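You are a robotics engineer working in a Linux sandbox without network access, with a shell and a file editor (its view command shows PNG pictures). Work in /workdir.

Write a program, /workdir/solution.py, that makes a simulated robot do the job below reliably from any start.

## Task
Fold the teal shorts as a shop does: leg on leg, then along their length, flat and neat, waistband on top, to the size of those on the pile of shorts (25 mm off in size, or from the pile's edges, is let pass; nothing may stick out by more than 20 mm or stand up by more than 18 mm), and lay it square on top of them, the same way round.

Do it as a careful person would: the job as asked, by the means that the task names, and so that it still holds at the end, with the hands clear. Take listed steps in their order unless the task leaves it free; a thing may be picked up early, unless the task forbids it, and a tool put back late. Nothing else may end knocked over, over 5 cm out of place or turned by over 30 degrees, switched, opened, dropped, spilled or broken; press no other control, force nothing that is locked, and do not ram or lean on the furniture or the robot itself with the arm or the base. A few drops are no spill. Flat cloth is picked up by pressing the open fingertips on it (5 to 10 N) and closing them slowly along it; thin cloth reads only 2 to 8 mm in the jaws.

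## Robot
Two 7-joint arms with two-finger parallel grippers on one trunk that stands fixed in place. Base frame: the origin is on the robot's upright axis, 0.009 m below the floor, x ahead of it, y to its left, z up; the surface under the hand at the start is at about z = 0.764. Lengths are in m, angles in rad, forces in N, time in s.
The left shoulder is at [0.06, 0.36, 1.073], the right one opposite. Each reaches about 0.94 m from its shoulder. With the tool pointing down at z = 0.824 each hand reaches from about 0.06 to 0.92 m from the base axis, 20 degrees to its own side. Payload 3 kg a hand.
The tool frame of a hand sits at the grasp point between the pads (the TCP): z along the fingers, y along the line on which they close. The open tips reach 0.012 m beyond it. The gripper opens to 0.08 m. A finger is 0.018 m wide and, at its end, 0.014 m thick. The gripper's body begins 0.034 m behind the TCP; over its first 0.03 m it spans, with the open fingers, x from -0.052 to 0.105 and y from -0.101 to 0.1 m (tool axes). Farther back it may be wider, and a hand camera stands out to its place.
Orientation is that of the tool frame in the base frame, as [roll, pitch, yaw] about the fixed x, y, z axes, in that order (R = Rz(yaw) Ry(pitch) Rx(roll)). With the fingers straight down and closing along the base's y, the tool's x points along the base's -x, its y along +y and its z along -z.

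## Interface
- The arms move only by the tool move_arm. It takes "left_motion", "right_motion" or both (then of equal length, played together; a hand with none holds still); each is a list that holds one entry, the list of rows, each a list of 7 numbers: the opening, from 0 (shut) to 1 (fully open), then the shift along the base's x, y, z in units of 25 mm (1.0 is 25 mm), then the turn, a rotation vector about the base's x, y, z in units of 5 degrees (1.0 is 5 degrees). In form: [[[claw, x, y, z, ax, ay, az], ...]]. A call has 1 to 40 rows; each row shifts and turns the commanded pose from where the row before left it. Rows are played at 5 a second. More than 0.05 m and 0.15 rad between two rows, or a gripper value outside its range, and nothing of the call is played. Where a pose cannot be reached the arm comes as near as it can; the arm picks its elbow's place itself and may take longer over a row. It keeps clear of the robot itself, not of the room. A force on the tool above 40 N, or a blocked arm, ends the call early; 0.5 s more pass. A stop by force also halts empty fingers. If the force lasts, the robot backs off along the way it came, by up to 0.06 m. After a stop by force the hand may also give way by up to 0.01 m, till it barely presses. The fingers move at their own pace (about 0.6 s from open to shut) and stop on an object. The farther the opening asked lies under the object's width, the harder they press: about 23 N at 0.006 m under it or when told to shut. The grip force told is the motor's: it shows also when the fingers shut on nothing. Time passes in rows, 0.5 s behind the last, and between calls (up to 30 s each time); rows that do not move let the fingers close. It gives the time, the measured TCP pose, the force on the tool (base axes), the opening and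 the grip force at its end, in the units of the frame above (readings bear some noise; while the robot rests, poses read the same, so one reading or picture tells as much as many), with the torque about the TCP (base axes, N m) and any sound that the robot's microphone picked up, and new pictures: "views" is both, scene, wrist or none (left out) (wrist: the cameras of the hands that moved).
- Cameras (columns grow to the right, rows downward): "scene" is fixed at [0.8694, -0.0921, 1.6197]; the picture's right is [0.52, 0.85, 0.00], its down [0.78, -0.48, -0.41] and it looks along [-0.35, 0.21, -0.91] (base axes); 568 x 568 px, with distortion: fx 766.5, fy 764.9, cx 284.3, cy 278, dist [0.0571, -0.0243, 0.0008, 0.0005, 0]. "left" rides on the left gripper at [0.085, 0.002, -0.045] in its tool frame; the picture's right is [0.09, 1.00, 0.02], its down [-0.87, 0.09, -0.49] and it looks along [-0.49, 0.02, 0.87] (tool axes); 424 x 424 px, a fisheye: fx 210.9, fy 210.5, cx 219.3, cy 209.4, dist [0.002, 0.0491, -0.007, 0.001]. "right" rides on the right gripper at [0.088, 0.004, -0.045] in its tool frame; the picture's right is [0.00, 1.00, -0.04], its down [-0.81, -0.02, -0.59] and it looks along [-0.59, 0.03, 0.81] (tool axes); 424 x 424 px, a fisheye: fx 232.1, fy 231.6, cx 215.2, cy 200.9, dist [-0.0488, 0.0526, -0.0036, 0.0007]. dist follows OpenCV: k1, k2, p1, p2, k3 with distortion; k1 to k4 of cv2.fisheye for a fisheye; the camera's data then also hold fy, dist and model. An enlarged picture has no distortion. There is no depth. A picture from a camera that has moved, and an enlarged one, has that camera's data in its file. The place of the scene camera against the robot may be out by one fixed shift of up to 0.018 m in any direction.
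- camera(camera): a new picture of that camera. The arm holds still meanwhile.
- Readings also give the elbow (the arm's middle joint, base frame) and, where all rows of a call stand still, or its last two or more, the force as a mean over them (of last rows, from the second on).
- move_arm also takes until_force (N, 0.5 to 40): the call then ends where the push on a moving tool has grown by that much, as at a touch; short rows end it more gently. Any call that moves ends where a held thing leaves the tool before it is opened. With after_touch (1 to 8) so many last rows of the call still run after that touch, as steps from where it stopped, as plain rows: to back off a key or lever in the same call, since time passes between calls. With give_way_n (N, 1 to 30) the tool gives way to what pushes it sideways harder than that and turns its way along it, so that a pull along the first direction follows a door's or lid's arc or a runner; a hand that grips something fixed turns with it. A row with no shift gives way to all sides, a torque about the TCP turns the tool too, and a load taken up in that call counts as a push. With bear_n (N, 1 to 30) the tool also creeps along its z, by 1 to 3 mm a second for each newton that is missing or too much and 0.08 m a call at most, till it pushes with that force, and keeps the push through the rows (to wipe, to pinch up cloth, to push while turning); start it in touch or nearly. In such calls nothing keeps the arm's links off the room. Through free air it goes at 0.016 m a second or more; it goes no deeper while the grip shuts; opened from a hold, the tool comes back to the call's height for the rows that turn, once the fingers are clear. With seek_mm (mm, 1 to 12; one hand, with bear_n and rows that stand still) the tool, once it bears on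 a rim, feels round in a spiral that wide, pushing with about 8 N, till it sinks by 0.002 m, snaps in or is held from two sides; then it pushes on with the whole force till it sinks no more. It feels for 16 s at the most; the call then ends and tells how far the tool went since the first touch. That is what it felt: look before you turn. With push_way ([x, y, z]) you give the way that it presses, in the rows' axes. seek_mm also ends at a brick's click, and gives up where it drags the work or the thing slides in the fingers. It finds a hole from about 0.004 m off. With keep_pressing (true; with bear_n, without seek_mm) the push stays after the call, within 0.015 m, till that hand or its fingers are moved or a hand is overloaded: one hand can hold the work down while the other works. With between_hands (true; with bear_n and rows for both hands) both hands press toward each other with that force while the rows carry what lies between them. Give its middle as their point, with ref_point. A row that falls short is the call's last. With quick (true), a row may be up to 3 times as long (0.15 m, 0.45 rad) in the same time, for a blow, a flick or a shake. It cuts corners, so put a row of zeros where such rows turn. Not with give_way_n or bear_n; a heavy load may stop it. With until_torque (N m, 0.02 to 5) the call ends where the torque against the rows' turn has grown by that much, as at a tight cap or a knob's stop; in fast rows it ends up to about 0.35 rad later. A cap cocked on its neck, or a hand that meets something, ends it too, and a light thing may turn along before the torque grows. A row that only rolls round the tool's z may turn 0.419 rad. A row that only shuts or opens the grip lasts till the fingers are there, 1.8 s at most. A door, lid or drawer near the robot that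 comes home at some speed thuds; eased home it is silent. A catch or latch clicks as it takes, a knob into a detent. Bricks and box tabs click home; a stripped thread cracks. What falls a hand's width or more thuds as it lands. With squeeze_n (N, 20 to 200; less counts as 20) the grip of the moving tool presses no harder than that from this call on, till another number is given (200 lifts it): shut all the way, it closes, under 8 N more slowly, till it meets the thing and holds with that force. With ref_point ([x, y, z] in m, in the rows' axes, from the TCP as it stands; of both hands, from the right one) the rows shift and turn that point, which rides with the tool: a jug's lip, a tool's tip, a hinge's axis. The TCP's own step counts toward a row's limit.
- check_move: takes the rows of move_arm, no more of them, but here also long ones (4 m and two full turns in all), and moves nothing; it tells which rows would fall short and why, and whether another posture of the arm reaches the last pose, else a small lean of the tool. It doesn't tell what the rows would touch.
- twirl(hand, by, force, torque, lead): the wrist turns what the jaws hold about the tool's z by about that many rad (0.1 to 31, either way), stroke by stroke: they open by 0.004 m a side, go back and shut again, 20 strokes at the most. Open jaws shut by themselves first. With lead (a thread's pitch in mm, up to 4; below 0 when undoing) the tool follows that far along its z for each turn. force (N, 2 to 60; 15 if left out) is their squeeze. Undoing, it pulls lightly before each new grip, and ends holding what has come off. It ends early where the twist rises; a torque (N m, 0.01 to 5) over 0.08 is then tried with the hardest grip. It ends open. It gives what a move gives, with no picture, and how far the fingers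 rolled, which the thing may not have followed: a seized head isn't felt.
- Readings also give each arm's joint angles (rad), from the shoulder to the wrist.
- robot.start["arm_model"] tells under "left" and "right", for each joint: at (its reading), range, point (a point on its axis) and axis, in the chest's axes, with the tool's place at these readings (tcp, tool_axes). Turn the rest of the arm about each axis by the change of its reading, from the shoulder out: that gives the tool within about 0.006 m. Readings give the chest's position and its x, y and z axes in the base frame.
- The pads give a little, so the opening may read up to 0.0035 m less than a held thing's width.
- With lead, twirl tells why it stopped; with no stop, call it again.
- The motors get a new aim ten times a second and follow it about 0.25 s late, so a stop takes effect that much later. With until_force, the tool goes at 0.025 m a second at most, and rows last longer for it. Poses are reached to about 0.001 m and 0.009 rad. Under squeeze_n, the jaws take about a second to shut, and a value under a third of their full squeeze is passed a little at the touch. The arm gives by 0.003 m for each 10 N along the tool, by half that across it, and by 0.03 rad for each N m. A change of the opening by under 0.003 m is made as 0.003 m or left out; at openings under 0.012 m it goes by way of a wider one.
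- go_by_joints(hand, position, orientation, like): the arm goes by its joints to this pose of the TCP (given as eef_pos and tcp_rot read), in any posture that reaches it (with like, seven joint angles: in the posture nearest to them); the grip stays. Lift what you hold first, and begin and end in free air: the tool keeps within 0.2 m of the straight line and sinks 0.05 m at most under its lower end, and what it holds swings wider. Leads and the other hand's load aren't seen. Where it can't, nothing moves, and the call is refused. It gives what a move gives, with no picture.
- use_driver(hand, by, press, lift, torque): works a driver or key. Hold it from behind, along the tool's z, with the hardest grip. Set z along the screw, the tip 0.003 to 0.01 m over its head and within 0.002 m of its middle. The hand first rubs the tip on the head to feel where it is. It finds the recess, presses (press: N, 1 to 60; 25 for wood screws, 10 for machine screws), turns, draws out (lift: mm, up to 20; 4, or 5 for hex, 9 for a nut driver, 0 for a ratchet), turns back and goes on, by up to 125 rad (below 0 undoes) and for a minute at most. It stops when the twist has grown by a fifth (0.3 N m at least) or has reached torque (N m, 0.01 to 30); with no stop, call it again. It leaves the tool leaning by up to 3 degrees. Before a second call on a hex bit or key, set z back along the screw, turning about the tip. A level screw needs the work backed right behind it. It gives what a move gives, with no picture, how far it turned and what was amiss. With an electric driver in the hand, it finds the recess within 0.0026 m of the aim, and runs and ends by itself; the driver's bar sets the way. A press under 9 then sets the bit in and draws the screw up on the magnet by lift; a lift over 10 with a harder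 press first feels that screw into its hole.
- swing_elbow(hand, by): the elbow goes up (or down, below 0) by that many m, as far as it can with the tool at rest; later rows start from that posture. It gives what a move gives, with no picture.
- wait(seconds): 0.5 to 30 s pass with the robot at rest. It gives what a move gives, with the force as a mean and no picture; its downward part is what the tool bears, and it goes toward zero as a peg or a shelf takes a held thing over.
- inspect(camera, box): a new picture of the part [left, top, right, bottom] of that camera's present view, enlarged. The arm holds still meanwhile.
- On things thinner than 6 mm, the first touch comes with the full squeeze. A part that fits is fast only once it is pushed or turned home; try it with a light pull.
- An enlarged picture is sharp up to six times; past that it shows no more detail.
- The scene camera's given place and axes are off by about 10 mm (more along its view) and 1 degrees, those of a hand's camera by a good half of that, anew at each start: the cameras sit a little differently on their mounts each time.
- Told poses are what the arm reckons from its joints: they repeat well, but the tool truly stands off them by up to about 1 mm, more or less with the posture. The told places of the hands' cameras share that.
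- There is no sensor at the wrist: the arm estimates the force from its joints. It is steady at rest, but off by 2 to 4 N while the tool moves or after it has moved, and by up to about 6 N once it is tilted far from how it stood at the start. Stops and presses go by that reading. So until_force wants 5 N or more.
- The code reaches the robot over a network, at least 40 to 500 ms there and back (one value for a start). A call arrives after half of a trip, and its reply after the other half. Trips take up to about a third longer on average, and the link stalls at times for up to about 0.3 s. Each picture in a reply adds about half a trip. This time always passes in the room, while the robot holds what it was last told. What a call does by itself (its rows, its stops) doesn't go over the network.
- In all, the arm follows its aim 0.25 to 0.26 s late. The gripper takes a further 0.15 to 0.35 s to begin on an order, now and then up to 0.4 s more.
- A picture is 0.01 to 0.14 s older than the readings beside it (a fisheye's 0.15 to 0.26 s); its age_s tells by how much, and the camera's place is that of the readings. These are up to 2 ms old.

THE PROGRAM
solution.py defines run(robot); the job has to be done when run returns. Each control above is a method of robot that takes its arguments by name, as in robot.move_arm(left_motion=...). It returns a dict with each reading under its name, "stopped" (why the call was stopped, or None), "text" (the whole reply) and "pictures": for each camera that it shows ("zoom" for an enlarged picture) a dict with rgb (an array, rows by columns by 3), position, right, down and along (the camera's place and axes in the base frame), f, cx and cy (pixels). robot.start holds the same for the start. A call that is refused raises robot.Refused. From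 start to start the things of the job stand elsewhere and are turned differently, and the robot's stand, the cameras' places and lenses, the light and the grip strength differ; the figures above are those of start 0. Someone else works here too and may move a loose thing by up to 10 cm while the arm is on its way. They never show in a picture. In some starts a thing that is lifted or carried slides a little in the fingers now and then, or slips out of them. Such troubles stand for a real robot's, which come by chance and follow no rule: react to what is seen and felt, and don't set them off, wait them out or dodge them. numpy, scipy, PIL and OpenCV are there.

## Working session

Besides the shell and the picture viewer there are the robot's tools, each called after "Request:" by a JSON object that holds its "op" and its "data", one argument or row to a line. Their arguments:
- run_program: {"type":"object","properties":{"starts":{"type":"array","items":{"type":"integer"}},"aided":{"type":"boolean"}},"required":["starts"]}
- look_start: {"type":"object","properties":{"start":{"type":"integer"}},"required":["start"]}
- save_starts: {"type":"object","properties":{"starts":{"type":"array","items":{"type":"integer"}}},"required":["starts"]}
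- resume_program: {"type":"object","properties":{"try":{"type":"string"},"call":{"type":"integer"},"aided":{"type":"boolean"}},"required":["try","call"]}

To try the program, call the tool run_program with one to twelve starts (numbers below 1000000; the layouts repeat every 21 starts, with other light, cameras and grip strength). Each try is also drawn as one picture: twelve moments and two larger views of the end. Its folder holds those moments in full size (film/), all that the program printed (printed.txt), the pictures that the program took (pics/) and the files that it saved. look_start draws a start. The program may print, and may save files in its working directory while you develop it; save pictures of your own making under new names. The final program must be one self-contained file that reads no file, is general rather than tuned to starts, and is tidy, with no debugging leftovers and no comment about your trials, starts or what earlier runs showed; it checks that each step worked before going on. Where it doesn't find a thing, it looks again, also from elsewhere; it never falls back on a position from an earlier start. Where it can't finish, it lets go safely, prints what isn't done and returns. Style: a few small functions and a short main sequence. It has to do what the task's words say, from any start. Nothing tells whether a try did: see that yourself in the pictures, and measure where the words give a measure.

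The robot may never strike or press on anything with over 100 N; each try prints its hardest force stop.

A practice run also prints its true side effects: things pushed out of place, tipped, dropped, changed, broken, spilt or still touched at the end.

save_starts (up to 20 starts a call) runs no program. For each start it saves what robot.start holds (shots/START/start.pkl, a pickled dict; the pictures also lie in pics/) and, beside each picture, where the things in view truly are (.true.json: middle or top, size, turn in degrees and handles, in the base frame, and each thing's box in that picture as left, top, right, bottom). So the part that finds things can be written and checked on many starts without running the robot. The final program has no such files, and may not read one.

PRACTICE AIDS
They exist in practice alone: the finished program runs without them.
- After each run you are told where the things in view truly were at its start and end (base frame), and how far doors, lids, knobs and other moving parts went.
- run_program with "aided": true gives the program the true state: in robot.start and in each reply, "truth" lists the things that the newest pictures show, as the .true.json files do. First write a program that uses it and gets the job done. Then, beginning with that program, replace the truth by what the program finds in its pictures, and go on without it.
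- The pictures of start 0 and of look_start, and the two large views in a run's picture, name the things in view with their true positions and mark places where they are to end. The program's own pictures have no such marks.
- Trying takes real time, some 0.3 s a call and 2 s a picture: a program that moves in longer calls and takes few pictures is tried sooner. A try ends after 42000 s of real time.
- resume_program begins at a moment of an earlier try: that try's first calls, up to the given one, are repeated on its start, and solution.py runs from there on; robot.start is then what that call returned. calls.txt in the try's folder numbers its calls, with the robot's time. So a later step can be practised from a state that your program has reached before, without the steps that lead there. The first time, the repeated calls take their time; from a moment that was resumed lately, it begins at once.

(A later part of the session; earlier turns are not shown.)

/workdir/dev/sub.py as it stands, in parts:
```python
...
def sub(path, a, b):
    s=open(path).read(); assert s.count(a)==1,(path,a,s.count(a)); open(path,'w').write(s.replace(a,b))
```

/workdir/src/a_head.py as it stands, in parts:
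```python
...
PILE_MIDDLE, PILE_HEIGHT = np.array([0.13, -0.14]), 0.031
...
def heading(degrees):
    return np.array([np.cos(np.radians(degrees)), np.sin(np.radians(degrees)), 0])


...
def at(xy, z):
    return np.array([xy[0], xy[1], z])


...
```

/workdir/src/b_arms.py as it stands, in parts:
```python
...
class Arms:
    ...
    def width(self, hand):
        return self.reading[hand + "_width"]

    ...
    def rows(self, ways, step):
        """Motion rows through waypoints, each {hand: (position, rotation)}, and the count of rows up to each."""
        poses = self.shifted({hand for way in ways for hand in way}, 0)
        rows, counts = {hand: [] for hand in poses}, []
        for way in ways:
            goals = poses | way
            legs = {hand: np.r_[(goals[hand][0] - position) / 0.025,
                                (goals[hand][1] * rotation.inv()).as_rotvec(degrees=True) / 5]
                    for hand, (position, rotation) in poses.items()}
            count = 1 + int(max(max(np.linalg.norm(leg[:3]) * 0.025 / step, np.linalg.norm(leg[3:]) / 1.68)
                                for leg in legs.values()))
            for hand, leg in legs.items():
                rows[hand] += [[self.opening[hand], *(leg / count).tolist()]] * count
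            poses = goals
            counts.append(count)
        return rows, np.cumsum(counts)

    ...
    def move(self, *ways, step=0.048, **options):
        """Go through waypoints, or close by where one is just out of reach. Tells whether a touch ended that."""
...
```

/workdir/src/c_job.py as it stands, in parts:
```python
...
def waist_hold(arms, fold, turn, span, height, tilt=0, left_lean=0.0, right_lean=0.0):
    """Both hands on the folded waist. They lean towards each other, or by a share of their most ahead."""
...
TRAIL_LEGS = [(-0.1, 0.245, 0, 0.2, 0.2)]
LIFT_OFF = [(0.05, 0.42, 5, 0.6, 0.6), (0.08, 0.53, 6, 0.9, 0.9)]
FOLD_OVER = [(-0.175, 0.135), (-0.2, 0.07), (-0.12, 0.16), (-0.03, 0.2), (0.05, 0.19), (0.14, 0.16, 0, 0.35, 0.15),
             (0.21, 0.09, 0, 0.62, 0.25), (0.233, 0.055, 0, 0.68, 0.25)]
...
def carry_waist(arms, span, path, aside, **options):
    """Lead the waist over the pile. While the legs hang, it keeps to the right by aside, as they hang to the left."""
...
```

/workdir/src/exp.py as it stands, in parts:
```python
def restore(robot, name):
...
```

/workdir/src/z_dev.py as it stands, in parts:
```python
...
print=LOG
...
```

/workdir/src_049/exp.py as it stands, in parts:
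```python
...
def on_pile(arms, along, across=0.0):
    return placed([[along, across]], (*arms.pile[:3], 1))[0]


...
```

```bash
cd /workdir && sed -n 1,420p src/c_job.py
```

```text
# ---------------------------------------------------------------- the table and the pile

def edge_x(arms, y):
    return arms.edge[0] + arms.edge[1] * y


def lane(arms):
    """The y about which the shorts are spread out, clear of the pile."""
    return max(0.19, placed(FOLDED, arms.pile)[:, 1].max() + 0.28)


def on_pile(arms, along, across):
    """The place of a point that is given as those of FOLDED are."""
    return placed([along, across] - PILE_MIDDLE, (*placed(PILE_MIDDLE, arms.pile), arms.pile[2], 1))


def near_pile(arms, points):
    """Which points lie on the pile or within a finger's reach of it."""
    return (abs(unplaced(points, arms.pile) - PILE_MIDDLE) < 0.17).all(axis=-1)


def look_down(arms, hand, xy, height, yaw):
    """Set a hand's camera right above a point."""
    arms.move(arms.over(hand, at(xy, 0) + 0.085 * heading(yaw), height, yaw))


def true_up_camera(arms, hand, point):
    """Correct the told place of a hand's camera by looking at one point with the hand turned both ways."""
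    for _ in range(2):
        pictures = []
        for yaw in (-180 * SIDE[hand], 0):
            look_down(arms, hand, point, 0.28, -90 * SIDE[hand])
            look_down(arms, hand, point, 0.28, yaw)
            pictures.append(arms.picture(hand))
        slip, likeness = slip_between(pictures, point)
        print("camera", hand, slip / 2, likeness)  # DEV
        if likeness > 0.6:
            arms.camera_error[hand] = arms.camera_error[hand] + arms.rotation(hand).inv().apply(slip / 2)
            return


def feel_table(arms, spot):
    """Touch the bare table till two touches agree. Gives its height."""
    arms.move(arms.over("left", spot, 0.2), arms.over("left", spot, 0.04))
    heights = [np.inf]
    while len(heights) < 7 and arms.move(arms.over("left", spot, -0.03), step=0.002, until_force=6, may_touch=True):
        heights.append(arms.position("left")[2] - 0.012)
        if abs(heights[-1] - heights[-2]) < 0.002:
            arms.move(arms.shifted(["left"], 0.2 * Z))
            return min(heights)
        arms.move(arms.shifted(["left"], 0.008 * Z))
    raise Trouble("the table was not felt")


def locate_pile(arms):
    """Find the pile from right above it, searching the table if it is not where it was."""
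    spots = [(0.7, -0.25), (0.6, -0.4), (0.8, -0.3), (0.65, -0.05)]
    for spot in spots if arms.pile is None else [placed(PILE_MIDDLE, arms.pile), *spots]:
        for _ in range(3):
            look_down(arms, "right", np.subtract(spot, [0, 0.05]), 0.3, 90)
            pose, quality = find_pile(arms.picture("right"), arms.table + PILE_HEIGHT)
            print("pile", pose, quality)  # DEV
            if quality < 0.3:
                break
            if np.linalg.norm(placed(PILE_MIDDLE, pose) - spot) < 0.02:
                arms.pile = pose
                return
            spot = placed(PILE_MIDDLE, pose)
    if arms.pile is None:
        raise Trouble("the pile was not found")


def find_shorts(arms, y):
    """Map of the shorts from above the free part of the table, or else from elsewhere."""
    for spot in ((0.65, y), (0.6, 0.55), (0.55, 0.1), (0.8, y)):
        arms.move(arms.over("left", spot, 0.36))
        with suppress(Trouble):
            return arms.shorts("left")
    return arms.shorts("right")


def survey(arms):
    """Find the table's height by touch, and its near edge and the pile by sight."""
    arms.table = NOMINAL_TABLE
    cloth = points_of(find_shorts(arms, 0.25))
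    arms.table = feel_table(arms, (0.62, cloth[:, 1].max() + 0.15))
    true_up_camera(arms, "left", at(corner(cloth, 150, 0.03), arms.table + 0.02))
    edges = []
    for spot in ((0.52, 0.28), (0.46, 0.2), (0.56, 0.36)):
        arms.move(arms.over("left", spot, 0.38))
        edges.append(find_table_edge(arms.picture("left"), arms.table)[0])
    arms.edge = np.median(edges, axis=0)
    locate_pile(arms)
    true_up_camera(arms, "right", at(on_pile(arms, 0.015, -0.255), arms.table + PILE_HEIGHT))


# ---------------------------------------------------------------- spreading the shorts out

# Ways to take the cloth. For each hand: the bearing of its corner, and its yaw.
HEAP = {"left": (100, -30), "right": (-145, 30)}
ENDS = {"left": (120, -30), "right": (-118, 30)}
NEAR_CORNERS = {"left": (140, -90), "right": (-140, 90)}
DIAGONAL = {"left": (55, -20), "right": (-140, 30)}


def within_reach(arms, hand, mask):
    """The points of the cloth that a hand can pinch."""
    cloth = points_of(mask)
    cloth = cloth[(cloth[:, 0] > edge_x(arms, cloth[:, 1]) + 0.025)
                  & (np.linalg.norm(cloth - shoulder(hand)[:2], axis=1) < 0.83)]
    if len(cloth) < 30:
        raise Trouble("the shorts lie out of reach")
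    return cloth


def two_corners(arms, mask, hold):
    """Bearings and places of the corners of a hold, chosen more to the sides if the hands need the room."""
    for share in np.linspace(0, 1, 5):
        towards = {hand: (1 - share) * hold[hand][0] + share * 90 * SIDE[hand] for hand in HANDS}
        spots = {hand: corner(within_reach(arms, hand, mask), towards[hand], 0.018) for hand in HANDS}
        if spots["left"][1] - spots["right"][1] > 0.19:
            return towards, spots
    raise Trouble("the shorts lie too bunched for two hands")


def take_corners(arms, mask, hold):
    """Pinch two outer corners of the cloth, each after a close look."""
    towards, spots = two_corners(arms, mask, hold)
    turn = np.clip(bearing(spots["left"] - spots["right"]) - 90, -20, 20) if hold is NEAR_CORNERS else 0
    inward = heading(turn) * (hold is NEAR_CORNERS)

    def poses(hands, height):
        return {hand: reaching(hand, at(spots[hand], arms.table + height), hold[hand][1] + turn) for hand in hands}
    for depth, opening in ((0.018, 0.55), (0.02, 0.75), (0.028, 0.9)):
        hands = [hand for hand in HANDS if hand not in arms.holding]
        arms.move(poses(hands, 0.2))
        for hand in hands:
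            cloth = within_reach(arms, hand, arms.shorts(hand))
            spots[hand] = corner(cloth, towards[hand], depth) - [0, 0.004 * SIDE[hand]]
        if spots["left"][1] - spots["right"][1] < 0.175 or near_pile(arms, spots["right"] + [0, 0.015]):
            raise Trouble("there is no room to pinch the corners")
        if arms.pinch(poses(hands, 0.01), opening, inward):
            return
        arms.let_go(set(hands) - arms.holding)
        inward = 0 * X
    raise Trouble("a corner could not be pinched")


def abreast(arms, x, height, span):
    """Both hands side by side over the lane, their pads facing the robot."""
    spots = {hand: at((x, lane(arms) + SIDE[hand] * span / 2), arms.table + height) for hand in HANDS}
    return {hand: reaching(hand, spots[hand] + max(0, span / 2 - 0.22) * Y, -80 * SIDE[hand]) for hand in HANDS}


def stretch(arms):
    """Lift the cloth by both hands and part them till it is taut. Gives their distance."""
    arms.move(arms.shifted(HANDS, 0.14 * Z), abreast(arms, 0.58, 0.52, max(0.2, arms.span() - 0.04)))
    arms.move(abreast(arms, 0.58, 0.52, 0.66), step=0.008, until_force=5, may_touch=True)
    print("span", arms.span())  # DEV
    return arms.span()


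def may_slide_off(arms):
    """Whether the cloth hangs broadly over the table's edge with too little of it on top."""
    arms.move(arms.over("right", (0.62, lane(arms) - 0.2), 0.34, 45))
    cloth = points_of(arms.shorts("right"))
    depth = cloth[:, 0] - edge_x(arms, cloth[:, 1])
    area, breadth = (depth > 0).sum() * MAP_CELL ** 2, (abs(depth - 0.02) < MAP_CELL / 2).sum() * MAP_CELL
    print("on top", area, breadth)  # DEV
    return breadth > 0.15 and area < 0.11


def draw_over_edge(arms, span, whole):
    """Draw the hanging cloth over the table's edge, which smooths it: all of it, or its upper part."""
    edge = edge_x(arms, lane(arms))
    path = [(edge - 0.07, 0.54), (edge - 0.07, 0.09), (edge + 0.16, 0.07)]
    path += [(0.8, 0.09), (0.85, 0.18), (0.85, 0.1)] if whole else [(edge + 0.315, 0.05)]
    arms.move(*[abreast(arms, x, height, span) for x, height in path], step=0.04)
    arms.let_go(["right"])
    if may_slide_off(arms):
        raise Trouble("too much of the shorts hangs over the edge")
    arms.let_go(["left"])
    arms.move(arms.over("right", (0.58, -0.15), 0.25, 60))


def spread(arms, first_holds):
    """Regrasp and lay out the shorts till they lie open, waistband away. Gives their pose."""
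    mask, spans = find_shorts(arms, lane(arms)), [0]
    for hold in [*first_holds, *[NEAR_CORNERS] * 7]:
        if all(0.4 < span < 0.49 for span in spans[-2:]):  # twice by a side seam
            hold = DIAGONAL
        take_corners(arms, mask, hold)
        spans.append(stretch(arms))
        if hold is HEAP or (hold is NEAR_CORNERS and 0.29 < spans[-1] < 0.39):
            draw_over_edge(arms, 0.97 * spans[-1], whole=False)
        else:
            draw_over_edge(arms, max(0.2, 0.85 * spans[-1]), whole=True)
        mask = find_shorts(arms, lane(arms))
        pose = find_open_shorts(mask, edge_x(arms, lane(arms)))
        if pose is not None:
            return pose
    raise Trouble("the shorts could not be spread out")


def step_aside(arms, hands):
    """Let go, and take the hands up and out to their own sides."""
    arms.let_go(hands, 0.7)
    arms.move({hand: reaching(hand, at((0.5, 0.55 * SIDE[hand]), arms.table + 0.35), -60 * SIDE[hand])
               for hand in hands})


def trail_out(arms):
    """Hang what is held from one hand and trail it down across the lane, well on the table."""
    y = lane(arms)
    x = edge_x(arms, y) + 0.21
    arms.move({hand: (reaching(hand, at(position, arms.table + 0.4), 0)[0], rotation)
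               for hand, (position, rotation) in arms.shifted(HANDS, 0).items()})
    hand = min(arms.holding)
    step_aside(arms, [OTHER[hand]])
    yaw = -60 * SIDE[hand]
    arms.move(arms.over(hand, arms.position(hand), 0.55, yaw), arms.over(hand, (x, y - 0.15 * SIDE[hand]), 0.6, yaw),
              arms.over(hand, (x, y + 0.06 + 0.22 * SIDE[hand]), 0.13, yaw))
    step_aside(arms, [hand])


def start_afresh(arms):
    """Bring the shorts, from wherever they are, to lie drawn out across the lane."""
    for depth in (0.02, 0.03, 0.04):
        if arms.holding:
            break
        step_aside(arms, HANDS)
        spot = corner(within_reach(arms, "left", find_shorts(arms, lane(arms) - 0.15)), 120, depth)
        look_down(arms, "left", spot, 0.25, -30)
        spot = corner(within_reach(arms, "left", arms.shorts("left")), 120, depth)
        base = (PILE_HEIGHT + 0.003) * near_pile(arms, spot + [0, 0.02])
        arms.pinch(arms.over("left", spot, 0.01, bearing(spot - shoulder("left")[:2])), 0.7, base=base)
    if not arms.holding:
        raise Trouble("the shorts could not be picked up")
    trail_out(arms)
    locate_pile(arms)


# ---------------------------------------------------------------- folding

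def side_seam(arms, pose, hand):
    """The point of the side seam just below the waistband's left or right corner."""
    side, turn = SIDE[hand], pose[2]
    look_down(arms, "left", placed([-0.08, 0.18 * side], pose), 0.2, turn)
    cloth = points_of(arms.shorts("left", 0.015))
    ring = cloth[abs(np.linalg.norm(cloth - corner(cloth, turn + 35 * side, 0), axis=1) - 0.07) < 0.002]
    if len(ring) < 5:
        raise Trouble("the side seam was not found")
    return at(corner(ring, turn + 110 * side, 0), 0)


def fold_leg_on_leg(arms, pose):
    """Carry the left end of the waist over onto the right one, and slide both within the right hand's reach."""
    turn = pose[2]
    end = side_seam(arms, pose, "right") + 0.027 * heading(turn + 90) + 0.01 * heading(turn)
    for depth in (0.008, 0.012, 0.016):
        start = side_seam(arms, pose, "left") - depth * heading(turn + 90)
        if arms.pinch(arms.over("left", start, 0.01, turn), 0.5):
            break
        arms.let_go(["left"])
    else:
        raise Trouble("the side seam could not be pinched")
    arms.move(*[arms.over("left", start + (end - start) * (1 - np.cos(angle)) / 2, 0.022 + 0.14 * np.sin(angle), turn)
                for angle in np.radians(range(30, 181, 30))], step=0.03)
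    too_far = end[0] - np.sqrt(max(0.81 ** 2 - (end[1] + 0.37) ** 2, 0.3))
    print("too far", too_far)  # DEV
    if too_far > 0.004:
        arms.move(arms.over("left", end, 0.0145, turn), step=0.004, until_force=12, may_touch=True)
        arms.move(arms.shifted(["left"], -too_far * X), step=0.01)
    arms.let_go(["left"], 0.35)


def take_folded_waist(arms):
    """Pinch the folded waistband: its fold with the left hand, both corners with the right. Gives its taut span."""
    middle = arms.position("left") + [-0.01, 0.07, 0]
    for depth in (0.007, 0.01, 0.014):
        look_down(arms, "left", middle, 0.28, 0)
        cloth = points_of(arms.shorts("left", 0.015))
        cloth = cloth[np.linalg.norm(cloth - middle[:2] - [0.09, 0], axis=1) < 0.16]
        if len(cloth) < 300:
            raise Trouble("the folded waist is not in sight")
        fold, corners = at(corner(cloth, 30, 0), 0), at(corner(cloth, -45, 0), 0)
        breadth, turn = np.linalg.norm(fold - corners), bearing(fold - corners) - 90
        print("waist", breadth, turn)  # DEV
        if not 0.15 < breadth < 0.215:
            raise Trouble("the waist does not lie corner on corner")
        insets = {"left": 0.013, "right": np.clip(breadth - 0.022, 0.142, 0.165)}
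        poses = {hand: (at(fold - insets[hand] * heading(turn + 90) - depth * heading(turn), arms.table + 0.15),
                        tool(turn - 90 * SIDE[hand], 17, turn - 102 * SIDE[hand])) for hand in HANDS}
        arms.move({"left": poses["left"]})
        if arms.pinch(poses, 0.75, -heading(turn)) and arms.width("right") > BOTH_LEGS:
            return arms.span() + 0.005 + max(0, 0.18 - breadth) / 2
        arms.let_go(HANDS)
        arms.move(arms.over("right", (0.58, -0.15), 0.25, 90))
    raise Trouble("the folded waist could not be pinched")


def waist_hold(arms, fold, turn, span, height, tilt=0, left_lean=0.0, right_lean=0.0):
    """Both hands on the folded waist. They lean towards each other, or by a share of their most ahead."""
    across = span * (np.cos(np.radians(tilt)) * heading(turn + 90) + np.sin(np.radians(tilt)) * Z)
    left = at(fold, arms.table + height + across[2] / 2)
    leans = {"left": (1 - left_lean) * 22 * heading(turn - 90) + left_lean * 62 * heading(-36),
             "right": (1 - right_lean) * 22 * heading(turn + 90) + right_lean * 48 * heading(turn + 5)}
    rotations = {hand: tool(turn - 90 * SIDE[hand], np.linalg.norm(leans[hand]), bearing(leans[hand]))
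                 for hand in HANDS}
    for back in np.arange(0, 0.1, 0.002):
        poses = {hand: (position - back * heading(turn), rotations[hand])
                 for hand, position in zip(HANDS, (left, left - across))}
        if all(overreach(hand, position, rotation.apply(Z)) < 0.007 for hand, (position, rotation) in poses.items()):
            break
    return poses


def smooth_legs(arms, span):
    """Draw the legs, hanging from the folded waist, over the table's edge so that they lie on each other."""
    y = lane(arms) + 0.03
    edge = edge_x(arms, y - 0.1)
    path = [(0.1, 0.5, 6), (-0.07, 0.52, 6), (-0.07, 0.09, 0), (0.16, 0.07, 0), (0.28, 0.07, 0, 0.3, 0.4),
            (0.28, 0.3, 4, 0.3, 0.4), (0.18, 0.54, 6, 0.3, 0.4)]
    arms.move(arms.shifted(HANDS, 0.14 * Z), *[waist_hold(arms, (edge + x, y), 0, span, *rest) for x, *rest in path],
              step=0.04)
    if arms.width("right") < BOTH_LEGS:
        raise Trouble("a waist corner slipped out of the fingers")


# ---------------------------------------------------------------- laying them on the pile

# Ways of the waist over the pile: along it, height above it, tilt, and the shares of lean of the two hands.
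HANG = [(-0.02, 0.53, 6, 0.9, 0.9), (-0.01, 0.53, 6, 1, 1)]
SWING_OUT = [(0.2, 0.53, 6, 1, 1), (0.21, 0.5, 6, 1, 1), (0.2, 0.46, 6, 1, 1)]
TRAIL_HEMS = [(0.11, 0.43, 5, 0.9, 0.95), (0, 0.35, 3, 0.8, 0.85)]
TRAIL_LEGS = [(-0.1, 0.245, 0, 0.2, 0.2)]
LIFT_OFF = [(0.05, 0.42, 5, 0.6, 0.6), (0.08, 0.53, 6, 0.9, 0.9)]
FOLD_OVER = [(-0.175, 0.135), (-0.2, 0.07), (-0.12, 0.16), (-0.03, 0.2), (0.05, 0.19), (0.14, 0.16, 0, 0.35, 0.15),
             (0.21, 0.09, 0, 0.62, 0.25), (0.233, 0.055, 0, 0.68, 0.25)]
WITHDRAW = [(0.233, 0.14, 0, 0.72, 0.3)]


def carry_waist(arms, span, path, aside, **options):
    """Lead the waist over the pile. While the legs hang, it keeps to the right by aside, as they hang to the left."""
    ways = []
    for along, height, *rest in path:
        share = np.clip((height - 0.15) / 0.3, 0, 1)
        ways.append(waist_hold(arms, on_pile(arms, along, -0.013 - share * aside), arms.pile[2] - 5 * share, span,
                               PILE_HEIGHT + height, *rest))
    arms.move(*ways, **{"step": 0.035, **options})


def seen_on_pile(arms, hand, beyond=-1):
    """The shorts on the pile as a hand's camera sees them, given as the points of FOLDED are."""
    cloth = unplaced(points_of(arms.shorts(hand, PILE_HEIGHT + 0.008)), arms.pile)
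    if (cloth[:, 0] > beyond).sum() < 100:
        raise Trouble("the shorts have not come to lie on the pile")
    return cloth[cloth[:, 0] > beyond]


def lay_on_pile(arms, span):
    """Trail the legs onto the pile from its far side till they lie true, then fold the waist forward over them."""
    aside = 0.03
    for tolerance in (0.012, 0.014, 0.022):
        carry_waist(arms, span, HANG, aside)
        arms.robot.wait(seconds=1.5)
        carry_waist(arms, span, SWING_OUT, aside, step=0.075, quick=True)
        carry_waist(arms, span, TRAIL_HEMS, aside)
        right = np.percentile(seen_on_pile(arms, "right", 0.12)[:, 1], 0.3)
        carry_waist(arms, span, TRAIL_LEGS, aside)
        left = np.percentile(seen_on_pile(arms, "left", 0.08)[:, 1], 99.7)
        print("legs", left, right)  # DEV
        if left - right > 0.315:
            raise Trouble("the legs do not lie on each other")
        if abs(right - HEM_EDGE) < tolerance:
            break
        carry_waist(arms, span, LIFT_OFF, aside)
        aside = np.clip(aside + right - HEM_EDGE, -0.01, 0.08)
    else:
        raise Trouble("the legs do not come to lie true on the pile")
    carry_waist(arms, span, FOLD_OVER, 0)
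    arms.grip(HANDS, 0.4)
    carry_waist(arms, span, WITHDRAW, 0)
    arms.move(arms.over("left", (0.6, 0.35), 0.3, -80))


def folded_bounds(arms):
    """The near right and the far left corner of the box round the folded shorts, as seen from above."""
    look_down(arms, "right", placed(PILE_MIDDLE, arms.pile) - [0, 0.05], 0.3, 90)
    return np.percentile(seen_on_pile(arms, "right"), [0.2, 99.8], axis=0)


def pat_flat(arms):
    """Pat the folded shorts down along their edges and over their middle."""
    low, high = bounds = folded_bounds(arms)
    print("before pat", bounds - BOUNDS)  # DEV
    if abs(bounds - BOUNDS).max() > 0.04:
        raise Trouble("the shorts do not lie square on the pile")
    points, normals = along_edges(FOLDED, 0.035)
    points = low + (points - BOUNDS[0]) / np.ptp(FOLDED, axis=0) * (high - low) + 0.018 * normals
    spots = [*PILE_MIDDLE + [[0.05, -0.02], [-0.04, -0.06], [-0.04, 0.05], [0.05, 0.06]], *points]
    arms.opening["right"] = 0.15

    def tips(spot, height):
        position, rotation = arms.over("right", on_pile(arms, *spot), 0.06, 185)["right"]
        return {"right": (at(position, arms.table + PILE_HEIGHT + height + tip_drop(rotation, 0.15)), rotation)}
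    arms.move(tips(spots[0], 0.1))
    arms.move(*[tips(spot, height) for spot in spots for height in (0.05, 0.005, 0.005, 0.05)], step=0.03)
    arms.move(arms.shifted(["right"], 0.1 * Z))


def check_result(arms):
    """Compare the edges and the size of the folded shorts with those of the pile under them."""
    off = folded_bounds(arms) - BOUNDS
    print("RESULT near/right, far/left", off)  # DEV
    if abs(off).max() > 0.021 or abs(off[1] - off[0]).max() > 0.025:
        raise Trouble("the shorts do not lie square on the pile")
```

```bash
cd /workdir && sed -n 420,460p src/c_job.py; cat src/restore.py src/exp.py; cat dev/sum.sh; cat dev/pc.py; cat dev/ev.py; cat dev/wp.py; ls; ls dev; ls tries | tail -15
```

```text
# ---------------------------------------------------------------- the job

def fold_onto_pile(arms, untouched):
    """One go at the whole job."""
    if not untouched:
        start_afresh(arms)
    fold_leg_on_leg(arms, spread(arms, [HEAP, ENDS] if untouched else [ENDS]))
    locate_pile(arms)
    span = take_folded_waist(arms)
    smooth_legs(arms, span)
    lay_on_pile(arms, span)
    pat_flat(arms)
    check_result(arms)


def run(robot):
    arms = Arms(robot)
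    for _ in range(ATTEMPTS):
        try:
            untouched = arms.pile is None
            if untouched:
                survey(arms)
            fold_onto_pile(arms, untouched)
            print("The teal shorts lie folded on the pile.")
            return
        except (Trouble, robot.Refused) as trouble:
            print("A step has not worked:", trouble)
    with suppress(Trouble, robot.Refused):
        if arms.holding:
            trail_out(arms)
    with suppress(Trouble, robot.Refused):
        step_aside(arms, HANDS)
    print("Not done: the teal shorts do not lie neatly folded on the pile.")


def restore(robot, name):
    import pickle
    D = pickle.load(open(f'/workdir/runs/{name}/ev.pkl', 'rb'))
    arms = Arms(robot); arms.table, arms.edge, arms.pile = D['table'], D['edge'], D['pile']
    arms.camera_error = D.get('cam', arms.camera_error)
    for h in HANDS:
        if arms.width(h) < 0.013: arms.holding.add(h); arms.opening[h] = 0.0
        else: arms.opening[h] = min(1, arms.width(h) / 0.08)
    return arms, D


def restore(robot, name):
    import pickle
    D = pickle.load(open(f'/workdir/runs/{name}/ev.pkl', 'rb'))
    arms = Arms(robot); arms.table, arms.edge, arms.pile = D['table'], D['edge'], D['pile']
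    arms.camera_error = D.get('cam', arms.camera_error)
    for h in HANDS:
        if arms.width(h) < 0.013: arms.holding.add(h); arms.opening[h] = 0.0
        else: arms.opening[h] = min(1, arms.width(h) / 0.08)
    return arms, D


def run(robot):
    arms, D = restore(robot, '053_start4')
    span = take_folded_waist(arms)
    smooth_legs(arms, span)
    lay_on_pile(arms, span)
    pat_flat(arms)
    check_result(arms)
for r in $(ls -d /workdir/runs/$(printf %03d $1)_* | sort -t t -k3 -n); do echo ${r##*start}: $(grep -v -E "^(#|pile|open|${2:-zzz})" $r/log.txt | sed 's/A step has not worked:/!!/; s/0\./\./g; s/EXC.*Timeout/Timeout/' | cut -c1-200) $(grep -o '[a-z_/]* l(.*hand out of reach,.*' $r/log.txt | sed 's/ l(.*\[.//; s/hand out of reach, approached as far as the arm can: row [0-9]*//' | cut -c1-130); done
"corners in the pile frame"
import sys; sys.path[:0]=['/workdir/dev','/workdir']
from ev import *
import solution as S
for s,D in load(sys.argv[1]):
    P=D['pile']; A=np.array([S.heading(P[2]),S.heading(P[2]+90),[0,0,1]]); O=np.array([P[0],P[1],D['table']+0.031])
    f=lambda p:'(%4.0f %4.0f %3.0f)'%tuple(1e3*A@(np.array(p)-O))
    last=None
    for e in D['ev']:
        if e[0]=='read': rd=e[3]
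        if e[0]=='pic' and re.search(sys.argv[2] if len(sys.argv)>2 else '',e[2]) and 'teal' in e[5] and e[1]!=last:
            last=e[1]
            print(s,e[1],'L',f(rd['left_eef_pos']),'R',f(rd['right_eef_pos']),*[t+f(c) for t,c in zip('HhWw',e[5]['teal']['own_corners'])])
"usage: ev.py run [filter-substring] [cols] [res] [starts] : ortho views with truth and pinches"
import sys,glob,pickle,re; sys.path[:0]=['/workdir/dev','/workdir']
from mont import *; from lib import *
def load(run,starts=None):
    out=[]
    for r in sorted(glob.glob(f'/workdir/runs/{int(run):03d}_*'),key=lambda r:int(r.split('start')[-1])):
        s=int(r.split('start')[-1])
        if starts is None or s in starts:
            try: out.append((s,pickle.load(open(r+'/ev.pkl','rb'))))
            except FileNotFoundError: pass
    return out
def draw(D,k,s,x=(0.3,1.0),y=(-0.45,0.65),res=0.003,dz=0.01):
    e=D['ev'][k]; pic=e[4]; z=D['table']+dz
    im=np.ascontiguousarray(ortho(pic,z,x,y,res)); px=lambda p:(int((y[1]-p[1])/res),int((x[1]-p[0])/res))
    if 'hanging' in e[2]:
        rd=[q for q in D['ev'][:k] if q[0]=='read'][-1][3]; top=np.array(rd[{'left':'right','right':'left'}[e[3]]+'_eef_pos']); tg=top-[0,0,0.38]
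        n,w=im.shape[:2]; im=np.ascontiguousarray(upright(pic,tg,0.8,n,w))
        d=tg-pic['position']; a=unit(d); r=unit(np.cross(a,[0,0,1])); dn=np.cross(a,r)
        def pp(p):
            v=np.array(p)-pic['position']; v=v*np.linalg.norm(d)/(v@a); return int(w/2+v@r*n/0.8),int(n/2+v@dn*n/0.8)
    else:
        def pp(p):
            v=np.array(p)-pic['position']; return px(pic['position']+v*(z-pic['position'][2])/min(v[2],-0.01))
    for c,t in zip(e[5].get('teal',{}).get('own_corners',[]),'HhWw'):
        cv2.circle(im,pp(c),2,(255,255,0) if t in 'Hh' else (255,0,255),-1); cv2.putText(im,t,pp(c),0,0.4,(255,255,255))
    if D.get('pile') is not None and dz>0.02:
        import solution as S_
        cv2.polylines(im,[np.array([px(p) for p in S_.placed(S_.FOLDED,D['pile'])])],True,(255,0,0),1)
    for q in D['ev'][k+1:]:
        if q[0]=='pic': break
        if q[0]=='pinch':
            for p,R in q[1].values(): cv2.line(im,px(p-0.03*R[:,1]),px(p+0.03*R[:,1]),(0,255,0),1); cv2.circle(im,px(p),2,(0,255,0),1)
    return label(im,f'{s} #{e[1]} {e[2].split("/")[0][:12]}')
if __name__=='__main__':
    a=dict(f='',cols=6,res=0.004,starts=None,x=(0.3,1.0),y=(-0.45,0.65),dz=0.01,sl=slice(None),out='a'); a.update({k:(v if k in('f','out') else eval(v)) for k,v in (t.split('=') for t in sys.argv[2:])})
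    ims=[]
    for s,D in load(sys.argv[1],a['starts']):
        ks=[k for k,e in enumerate(D['ev']) if e[0]=='pic' and re.search(a['f'],e[2]+':'+e[3])]
        ks=ks[a['sl']] if isinstance(a['sl'],slice) else [ks[i] for i in a['sl'] if -len(ks)<=i<len(ks)]
        ims+=[draw(D,k,s,a['x'],a['y'],a['res'],a['dz']) for k in ks]
    save(f"/workdir/view/{a['out']}.jpg",montage(ims,a['cols']))
"waist pinches: truth corners relative to the right pinch (ahead, left) and close-ups"
import sys; sys.path[:0]=['/workdir/dev','/workdir']
from ev import *
ims=[]
for s,D in load(sys.argv[1]):
    for k,e in enumerate(D['ev']):
        if e[0]=='pic' and 'take_folded' in e[2]:
            q=next((q for q in D['ev'][k+1:] if q[0] in('pinch','pic')),None)
            if not q or q[0]!='pinch': continue
            p,R=q[1]['right']; a=unit(R[:,1]*[1,1,0]); a=a*np.sign(a[0]); b=np.cross([0,0,1],a)
            cs=e[5].get('teal',{}).get('own_corners',[])
            print(s,e[1],*[t+'(%3.0f %3.0f z%2.0f)'%(1e3*(np.array(c)-p)@a,1e3*(np.array(c)-p)@b,1e3*(c[2]-D['table'])) for t,c in zip('Ww',cs[2:])],'reach %.3f'%np.hypot(p[0]-.06,p[1]+.36))
            ims.append(cv2.resize(draw(D,k,s,(p[0]-0.1,p[0]+0.07),(p[1]-0.05,p[1]+0.2),0.0008,0.012),(312,212)))
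save('/workdir/view/a.jpg',montage(ims,6))
dev
mk.sh
pics
runs
shots
solution.py
src
src_038
src_049
start0
view
__pycache__
ev.py
ik.py
lib.py
mont.py
pc.py
scan.py
show.py
sides.py
sub.py
sum.sh
t1.py
top.py
ts.sh
wp.pyls: cannot access 'tries': No such file or directory
```

```bash
cd /workdir && cp -r src src_056 && nproc && cat mk.sh && grep -n -E "take_folded|smooth|lay_on|legs|waist" runs/056_start13/log.txt | cut -c1-170 | head -40; python dev/pc.py 56 'lay_on|folded_bounds' | awk '$1==13 || $1==16 || $1==5'; cat dev/ik.py | head -60
```

```text
2
cd /workdir; cat src/a_head.py src/b_arms.py src/c_job.py $1 src/z_dev.py > solution.py; python -c "import solution"; date
97:#108 1861|212 fold_onto_pile/take_folded_waist l(0.783 0.095 1.042) F2 w28.4 r(0.685 -0.199 1.062) F2 w39.6  
98:waist 0.171 -11.113
99:#110 1864|216 fold_onto_pile/take_folded_waist l(0.801 0.165 0.912) F2 w28.4 r(0.684 -0.200 1.062) F2 w39.6  
100:#111 1869|219 fold_onto_pile/take_folded_waist/pinch l(0.800 0.165 0.804) F5 w60.4 r(0.775 0.033 0.805) F2 w59.7  
101:#112 1900|221 fold_onto_pile/take_folded_waist/pinch l(0.801 0.166 0.781) F3 w60.4 r(0.774 0.032 0.780) F5 w59.7  
102:#113 1956|224 fold_onto_pile/take_folded_waist/pinch l(0.775 0.170 0.781) F6 w4.0 r(0.751 0.037 0.782) F8 w7.3  
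103:#114 1970|225 take_folded_waist/pinch/grip l(0.775 0.170 0.781) F6 w4.0 r(0.751 0.037 0.782) F8 w7.3  
104:#115 1991|226 fold_onto_pile/take_folded_waist/pinch l(0.775 0.170 0.794) F2 w3.3 r(0.749 0.037 0.793) F2 w7.3  
105:#116 2101|235 fold_onto_pile/smooth_legs l(0.708 0.218 0.835) F4 w3.3 r(0.708 0.075 0.834) F3 w6.9  
106:#117 2151|238 fold_onto_pile/smooth_legs l(0.638 0.219 1.309) F5 w3.3 r(0.639 0.076 1.295) F7 w6.9  
107:#118 2194|242 fold_onto_pile/lay_on_pile/carry_waist l(0.539 -0.137 1.332) F8 w3.3 r(0.528 -0.280 1.316) F8 w6.9  
108:#119 2219|244 fold_onto_pile/lay_on_pile l(0.539 -0.138 1.332) F8 w3.3 r(0.528 -0.280 1.316) F7 w6.9  
109:#120 2242|245 fold_onto_pile/lay_on_pile/carry_waist l(0.749 -0.135 1.261) F8 w3.3 r(0.739 -0.277 1.246) F12 w6.9  
110:#121 2275|247 fold_onto_pile/lay_on_pile/carry_waist l(0.549 -0.128 1.147) F11 w3.3 r(0.543 -0.273 1.139) F11 w6.9  
111:#123 2303|249 fold_onto_pile/lay_on_pile/carry_waist l(0.450 -0.117 1.040) F8 w3.3 r(0.448 -0.264 1.038) F6 w6.6  
112:legs -0.041 -0.282
113:#125 2397|255 fold_onto_pile/lay_on_pile/carry_waist l(0.781 -0.104 0.848) F5 w3.3 r(0.784 -0.249 0.848) F4 w6.6  
114:#126 2415|256 fold_onto_pile/lay_on_pile/grip l(0.783 -0.101 0.846) F5 w32.3 r(0.784 -0.250 0.848) F3 w32.3  
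115:#127 2432|257 fold_onto_pile/lay_on_pile/carry_waist l(0.781 -0.104 0.933) F3 w32.3 r(0.785 -0.248 0.933) F2 w32.3  
116:#128 2441|260 fold_onto_pile/lay_on_pile l(0.600 0.350 1.061) F3 w32.3 r(0.785 -0.249 0.933) F2 w32.3  
5 122 L (   3  -34 354) R (  -5 -183 346) H( 133 -202   1) h( 225 -262  15) W(  -6 -200 353) w( -17 -195 369)
5 124 L ( -98  -26 245) R (-102 -171 245) H( 131 -201   1) h( 222 -262  15) W( -98 -188 246) w( -96 -187 265)
5 130 L (   3  -49 353) R (  -6 -197 345) H( 128 -232   1) h( 229 -293   0) W(  -7 -214 352) w( -18 -209 367)
5 132 L ( -99  -33 247) R (-103 -178 245) H( 125 -232   1) h( 220 -294   9) W( -98 -195 247) w( -96 -194 265)
5 138 L (  39  433 270) R ( 130 -107 269) H( 119 -233   0) h( 203 -302  11) W( 273 -183   6) w( 283 -177  21)
5 148 L (  40  433 270) R ( 132 -108 269) H( 117 -236  -2) h( 205 -309   7) W( 274 -183   1) w( 284 -177  12)
13 122 L (   0  -34 354) R (  -9 -179 346) H( 114 -206   1) h( 250 -276 -21) W(  -4 -213 341) w(  -8 -191 361)
13 124 L ( -99  -21 247) R (-104 -168 245) H( 113 -205   1) h( 244 -274 -21) W( -88 -195 238) w( -94 -181 254)
13 130 L (  59  444 268) R ( 130 -105 269) H( 112 -206  -1) h( 240 -278 -13) W( 254 -189   3) w( 279 -180   9)
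13 140 L (  59  444 269) R ( 131 -105 269) H( 115 -205  -3) h( 239 -274 -20) W( 253 -189  -1) w( 278 -179   5)
16 122 L (  -4  -30 354) R ( -11 -178 346) H( 154 -217   3) h( 236 -270 -20) W(  -8 -196 345) w(  -8 -188 355)
16 124 L (-102  -19 245) R (-108 -168 245) H( 154 -217   3) h( 236 -269 -19) W(-104 -185 239) w(-100 -180 250)
16 130 L (  98  486 269) R ( 132 -102 270) H( 155 -219   2) h( 232 -273 -14) W( 256 -177   9) w( 263 -168  16)
16 140 L (  98  486 269) R ( 133 -102 269) H( 155 -219  -1) h( 232 -273 -14) W( 257 -177   1) w( 265 -167   8)
import sys; sys.path.insert(0,'/workdir/dev')
from lib import *
from scipy.optimize import least_squares
AM=pickle.load(open('/workdir/shots/0/start.pkl','rb'))['arm_model']; CH=np.array([0,0,1.073])
def rodr(a,t):
    K=np.array([[0,-a[2],a[1]],[a[2],0,-a[0]],[-a[1],a[0],0]]); return np.eye(3)+np.sin(t)*K+(1-np.cos(t))*K@K
def fk(h,q):
    m=AM[h]; R=np.eye(3); t=np.zeros(3); pts=[]; axs=[]
    for i in range(7):
        p=np.array(m['point'][i]); a=unit(m['axis'][i]); pts.append(R@p+t+CH); axs.append(R@a)
        Q=rodr(a,q[i]-m['at'][i]); t=t+R@(p-Q@p); R=R@Q
    return R@np.array(m['tcp'])+t+CH, R@np.array(m['tool_axes']).T, np.array(pts), np.array(axs)
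def ik(h,p,R,q0=None,it=80):
    m=AM[h]; lo,hi=np.array(m['range']).T; q=np.array(m['at'] if q0 is None else q0,float); R=R.as_matrix()
    for _ in range(it):
        P,M,pts,axs=fk(h,q); e=np.r_[p-P,0.3*Rot.from_matrix(R@M.T).as_rotvec()]
        if np.linalg.norm(e)<3e-4: break
        J=np.r_[np.cross(axs,P-pts).T,0.3*axs.T]
        for _ in range(2):
            d=J.T@np.linalg.solve(J@J.T+3e-4*np.eye(6),e); blk=((q<=lo)&(d<0))|((q>=hi)&(d>0)); J[:,blk]=0
        q=np.clip(q+d*min(1,0.3/(abs(d).max()+1e-9)),lo,hi)
    return q,np.linalg.norm(e)
if __name__=='__main__':
    for z in [0.765,0.81,0.9,1.0,1.1,1.2,1.3,1.4,1.5,1.6]:
        out=[]
        for pitch in [0,10,20,30,45,60,90]:
            q=None; r=0.4
            while 1:
                q,e=ik('left',np.array([0.06+r,0.36,z]),yawed(0,pitch),q)
                if e>1e-3 and (r>0.7 or q[3]<0.8): break
                r+=0.01
            out.append(round(r-0.01,2))
        print(z,out)
```

```bash
cd /workdir && cat dev/sub.py && python dev/pc.py 49 'folded_bounds|check|pat' | awk '{k=$1; a[k]=$0} END{for(k in a) print a[k]}' | sed 's/L (.*) H/H/' | sort -n; python dev/wp.py 49; python dev/wp.py 56; python dev/pc.py 56 'folded_bounds|check|pat' | awk '{k=$1; a[k]=$0} END{for(k in a) print a[k]}' | sed 's/L (.*) H/H/' | sort -n
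```

```text
A,B,C,Z=['/workdir/src/'+n for n in('a_head.py','b_arms.py','c_job.py','z_dev.py')]
def sub(path, a, b):
    s=open(path).read(); assert s.count(a)==1,(path,a,s.count(a)); open(path,'w').write(s.replace(a,b))
0 122 H( 165 -252   5) h( 118   89 -29) W(  84  -95  10) w( 240 -185  18)
1 112 H( 176 -229   1) h( 213 -240  13) W( 239 -190  12) w( 232 -173  15)
2 124 H( 157 -201  -5) h( 208 -234   8) W( 248 -158   6) w( 254 -188   7)
3 130 H( 171 -214   1) h( 229 -244  10) W( 238 -164   2) w( 236 -180   6)
5 103 H( 165 -231   5) h( 150   89 -29) W(  78  -85   7) w( 240 -178  10)
13 253 H( 155 -200   1) h( 206 -245  11) W( 238 -155   6) w( 246 -180   7)
0 102 W( 27  -7 z17) w( 12 -16 z23) reach 0.808
1 83 W( 12 -24 z16) w( -3 -11 z25) reach 0.804
2 84 W( 26   2 z18) w( 12 -25 z17) reach 0.820
2 95 W( 11   9 z14) w( 14 -19 z15) reach 0.812
3 101 W( 13   3 z17) w(  4 -16 z20) reach 0.809
5 83 W( 19 -29 z16) w(  2 -29 z21) reach 0.809
8 84 W( 19 -25 z21) w(  8 -26 z17) reach 0.830
8 191 W( 24 -25 z19) w( 10 -24 z19) reach 0.832
13 100 W(  9  14 z12) w(  8 -14 z27) reach 0.812
13 111 W( 14  16 z12) w( 15  -9 z19) reach 0.800
13 224 W( 28  11 z17) w( 13 -12 z19) reach 0.810
17 84 W( 13  16 z21) w( -2 -10 z28) reach 0.810
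17 95 W( 27  15 z20) w( 12 -14 z19) reach 0.804
0 109 W(-10 -36 z20) w(  1 -21 z27) reach 0.816
5 109 W(  9 -24 z15) w(  8 -19 z30) reach 0.809
8 109 W(-12 -23 z14) w(  0 -25 z29) reach 0.813
12 149 W(  7 -28 z18) w(  9 -18 z38) reach 0.811
13 109 W(  1 -34 z11) w(  2 -23 z25) reach 0.815
15 118 W( 10 -26 z13) w(  0 -20 z37) reach 0.811
16 109 W( -2 -19 z13) w(  4 -16 z25) reach 0.808
18 109 W(  7 -24 z 8) w(  4 -24 z26) reach 0.806
20 109 W(  8 -23 z15) w(  3 -22 z32) reach 0.805
0 140 H( 147 -294   6) h( 218 -268   9) W( 244 -192  13) w( 263 -167  12)
5 148 H( 117 -236  -2) h( 205 -309   7) W( 274 -183   1) w( 284 -177  12)
13 140 H( 115 -205  -3) h( 239 -274 -20) W( 253 -189  -1) w( 278 -179   5)
15 149 H( 164 -211  -0) h( 230 -278  -7) W( 260 -177   3) w( 278 -173  18)
16 140 H( 155 -219  -1) h( 232 -273 -14) W( 257 -177   1) w( 265 -167   8)
18 160 H( 156 -254  -0) h( 227 -286 -15) W( 256 -181  -3) w( 274 -163  16)
20 140 H( 124 -209  -0) h( 231 -266 -16) W( 261 -173  -1) w( 273 -166  13)
```

```bash
cd /workdir && PYTHONPATH=dev python - <<'E'
from sub import *
sub(B,"""            count = 1 + int(max(max(np.linalg.norm(leg[:3]) * 0.025 / step, np.linalg.norm(leg[3:]) / 1.68)
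                                for leg in legs.values()))""","""            count = 1 + int(max(max(np.linalg.norm(leg[:3]) * 0.025 / step,
                                    np.linalg.norm(leg[3:]) * 0.03 / max(step, 0.05)) for leg in legs.values()))""")
E
cat src/restore.py - > src/exp.py <<'E'


def report(arms, tag):
    arms.robot.camera(camera='right')
    P = arms.pile; A = np.array([heading(P[2]), heading(P[2] + 90), Z]); O = at(P, arms.table + 0.031)
    print('T', tag, *[t + '(%4.0f %4.0f %3.0f)' % tuple(1e3 * A @ (np.array(c) - O)) for t, c in zip('HhWw', arms.robot.truth.get('teal', {}).get('own_corners', []))][:2], round(arms.width('right'), 4))


def run(robot):
    arms, D = restore(robot, '056_start13')
    span = arms.span()
    for tilt in (0, 6, 12, 18, 24):
        carry_waist(arms, span, [(-0.02, 0.55, tilt, 0.9, 0.9)], 0.03)
        robot.wait(seconds=1.5)
        report(arms, f'hang {tilt}')
    for name, tilt, aside, back, path in (
            ('A', 6, 0.03, -0.17, [(0.2, 0.54), (0.21, 0.49), (0.18, 0.41), (0.12, 0.37)]),
            ('B', 14, 0.08, -0.17, [(0.2, 0.54), (0.21, 0.49), (0.18, 0.41), (0.12, 0.37)]),
            ('C', 14, 0.08, -0.17, [(0.2, 0.54), (0.21, 0.43), (0.17, 0.36), (0.1, 0.33)])):
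        carry_waist(arms, span, [(back, 0.55, tilt, 0.7, 0.7)], aside)
        robot.wait(seconds=1.5)
        ways = [waist_hold(arms, on_pile(arms, s, -0.013 - aside), arms.pile[2] - 5, span, PILE_HEIGHT + h, tilt, 1, 1) for s, h in path]
        arms.move(*ways, step=0.145, quick=True)
        report(arms, name + ' landed')
        carry_waist(arms, span, [(0, 0.33, tilt / 2, 0.8, 0.85), *TRAIL_LEGS, *FOLD_OVER[:2]], aside)
        report(arms, name + ' pulled')
        robot.camera(camera='scene')
        carry_waist(arms, span, [*TRAIL_LEGS, *LIFT_OFF], aside)
E
sh mk.sh src/exp.py
```

```text
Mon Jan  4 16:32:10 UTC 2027
```

Request:
{"op": "resume_program", "data": {
  "try": "056_start13",
  "call": 117,
  "aided": true
}}

```text
start 13: the program ran to its end; ended at 302 s after 39 calls; force stops 0; side effects: teal shorts is still touched; picture: runs/057_start13/film.png
truly, at the start (base frame, m): teal shorts middle [0.708, 0.164, 0.794], its own corners (two of the hem, then the upper outer ends) [[0.66, 0.205, 0.763], [0.677, 0.095, 0.763], [0.654, 0.078, 0.787], [0.618, 0.209, 0.766]], the middle of its top edge [0.697, 0.079, 0.807], 19% lying open; folded beige shorts middle [0.678, -0.238, 0.785]; folded blue shorts middle [0.673, -0.244, 0.77]
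truly, at the end (base frame, m): teal shorts middle [0.634, -0.304, 1.085], its own corners (two of the hem, then the upper outer ends) [[0.589, -0.328, 0.872], [0.632, -0.402, 0.832], [0.627, -0.363, 1.31], [0.622, -0.341, 1.328]], the middle of its top edge [0.646, -0.18, 1.328], 7% lying open
```

```bash
cd /workdir && grep -v '^#' runs/057_start13/log.txt; grep -E '^#(1[6-9]|2[0-3]) ' runs/057_start13/log.txt | cut -c1-250; ls runs/057_start13/pics runs/057_start13/film | head -60
```

```text
T hang 0 H( -75 -201  96) h( -37 -287  55) 0.007
T hang 6 H( -66 -187  90) h( -24 -265  46) 0.007
T hang 12 H( -71 -167  84) h( -10 -231  36) 0.007
T hang 18 H( -83 -155  79) h(   6 -199  30) 0.007
T hang 24 H( -90 -163  71) h(  20 -163  26) 0.007
T A landed H( 261 -198 -10) h( 310 -294 -26) 0.007
T A pulled H( 206 -197   3) h( 245 -283 -21) 0.006
T B landed H(  95 -237  12) h( 140 -262   1) 0.006
T B pulled H(  83 -261   1) h( 139 -263   1) 0.006
T C landed H(  96 -244  15) h( 144 -261   1) 0.005
T C pulled H(  90 -267   1) h( 145 -262   1) 0.005
#16 110|257 carry_waist l(0.380 -0.138 1.354) F8 w3.3 r(0.369 -0.282 1.332) F8 w6.9  
#17 122|260  l(0.379 -0.138 1.353) F7 w3.3 r(0.370 -0.283 1.333) F7 w6.9  
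#18 136|262  l(0.670 -0.133 1.170) F7 w3.3 r(0.660 -0.277 1.156) F8 w6.6  
#20 178|266 carry_waist l(0.349 -0.112 0.864) F3 w3.0 r(0.350 -0.256 0.864) F2 w6.3  
#23 214|270 carry_waist l(0.630 -0.135 1.330) F6 w3.0 r(0.619 -0.278 1.315) F5 w6.3  
runs/057_start13/film:
00_0s.png
01_21s.png
02_44s.png
03_68s.png
04_90s.png
05_110s.png
06_142s.png
07_172s.png
08_207s.png
09_248s.png
10_281s.png
11_302s.png

runs/057_start13/pics:
149_right.json
149_right.png
152_right.json
152_right.png
156_right.json
156_right.png
159_right.json
159_right.png
162_right.json
162_right.png
167_right.json
167_right.png
169_right.json
169_right.png
170_scene.json
170_scene.png
175_right.json
175_right.png
178_right.json
178_right.png
179_scene.json
179_scene.png
184_right.json
184_right.png
187_right.json
187_right.png
188_scene.json
188_scene.png
```

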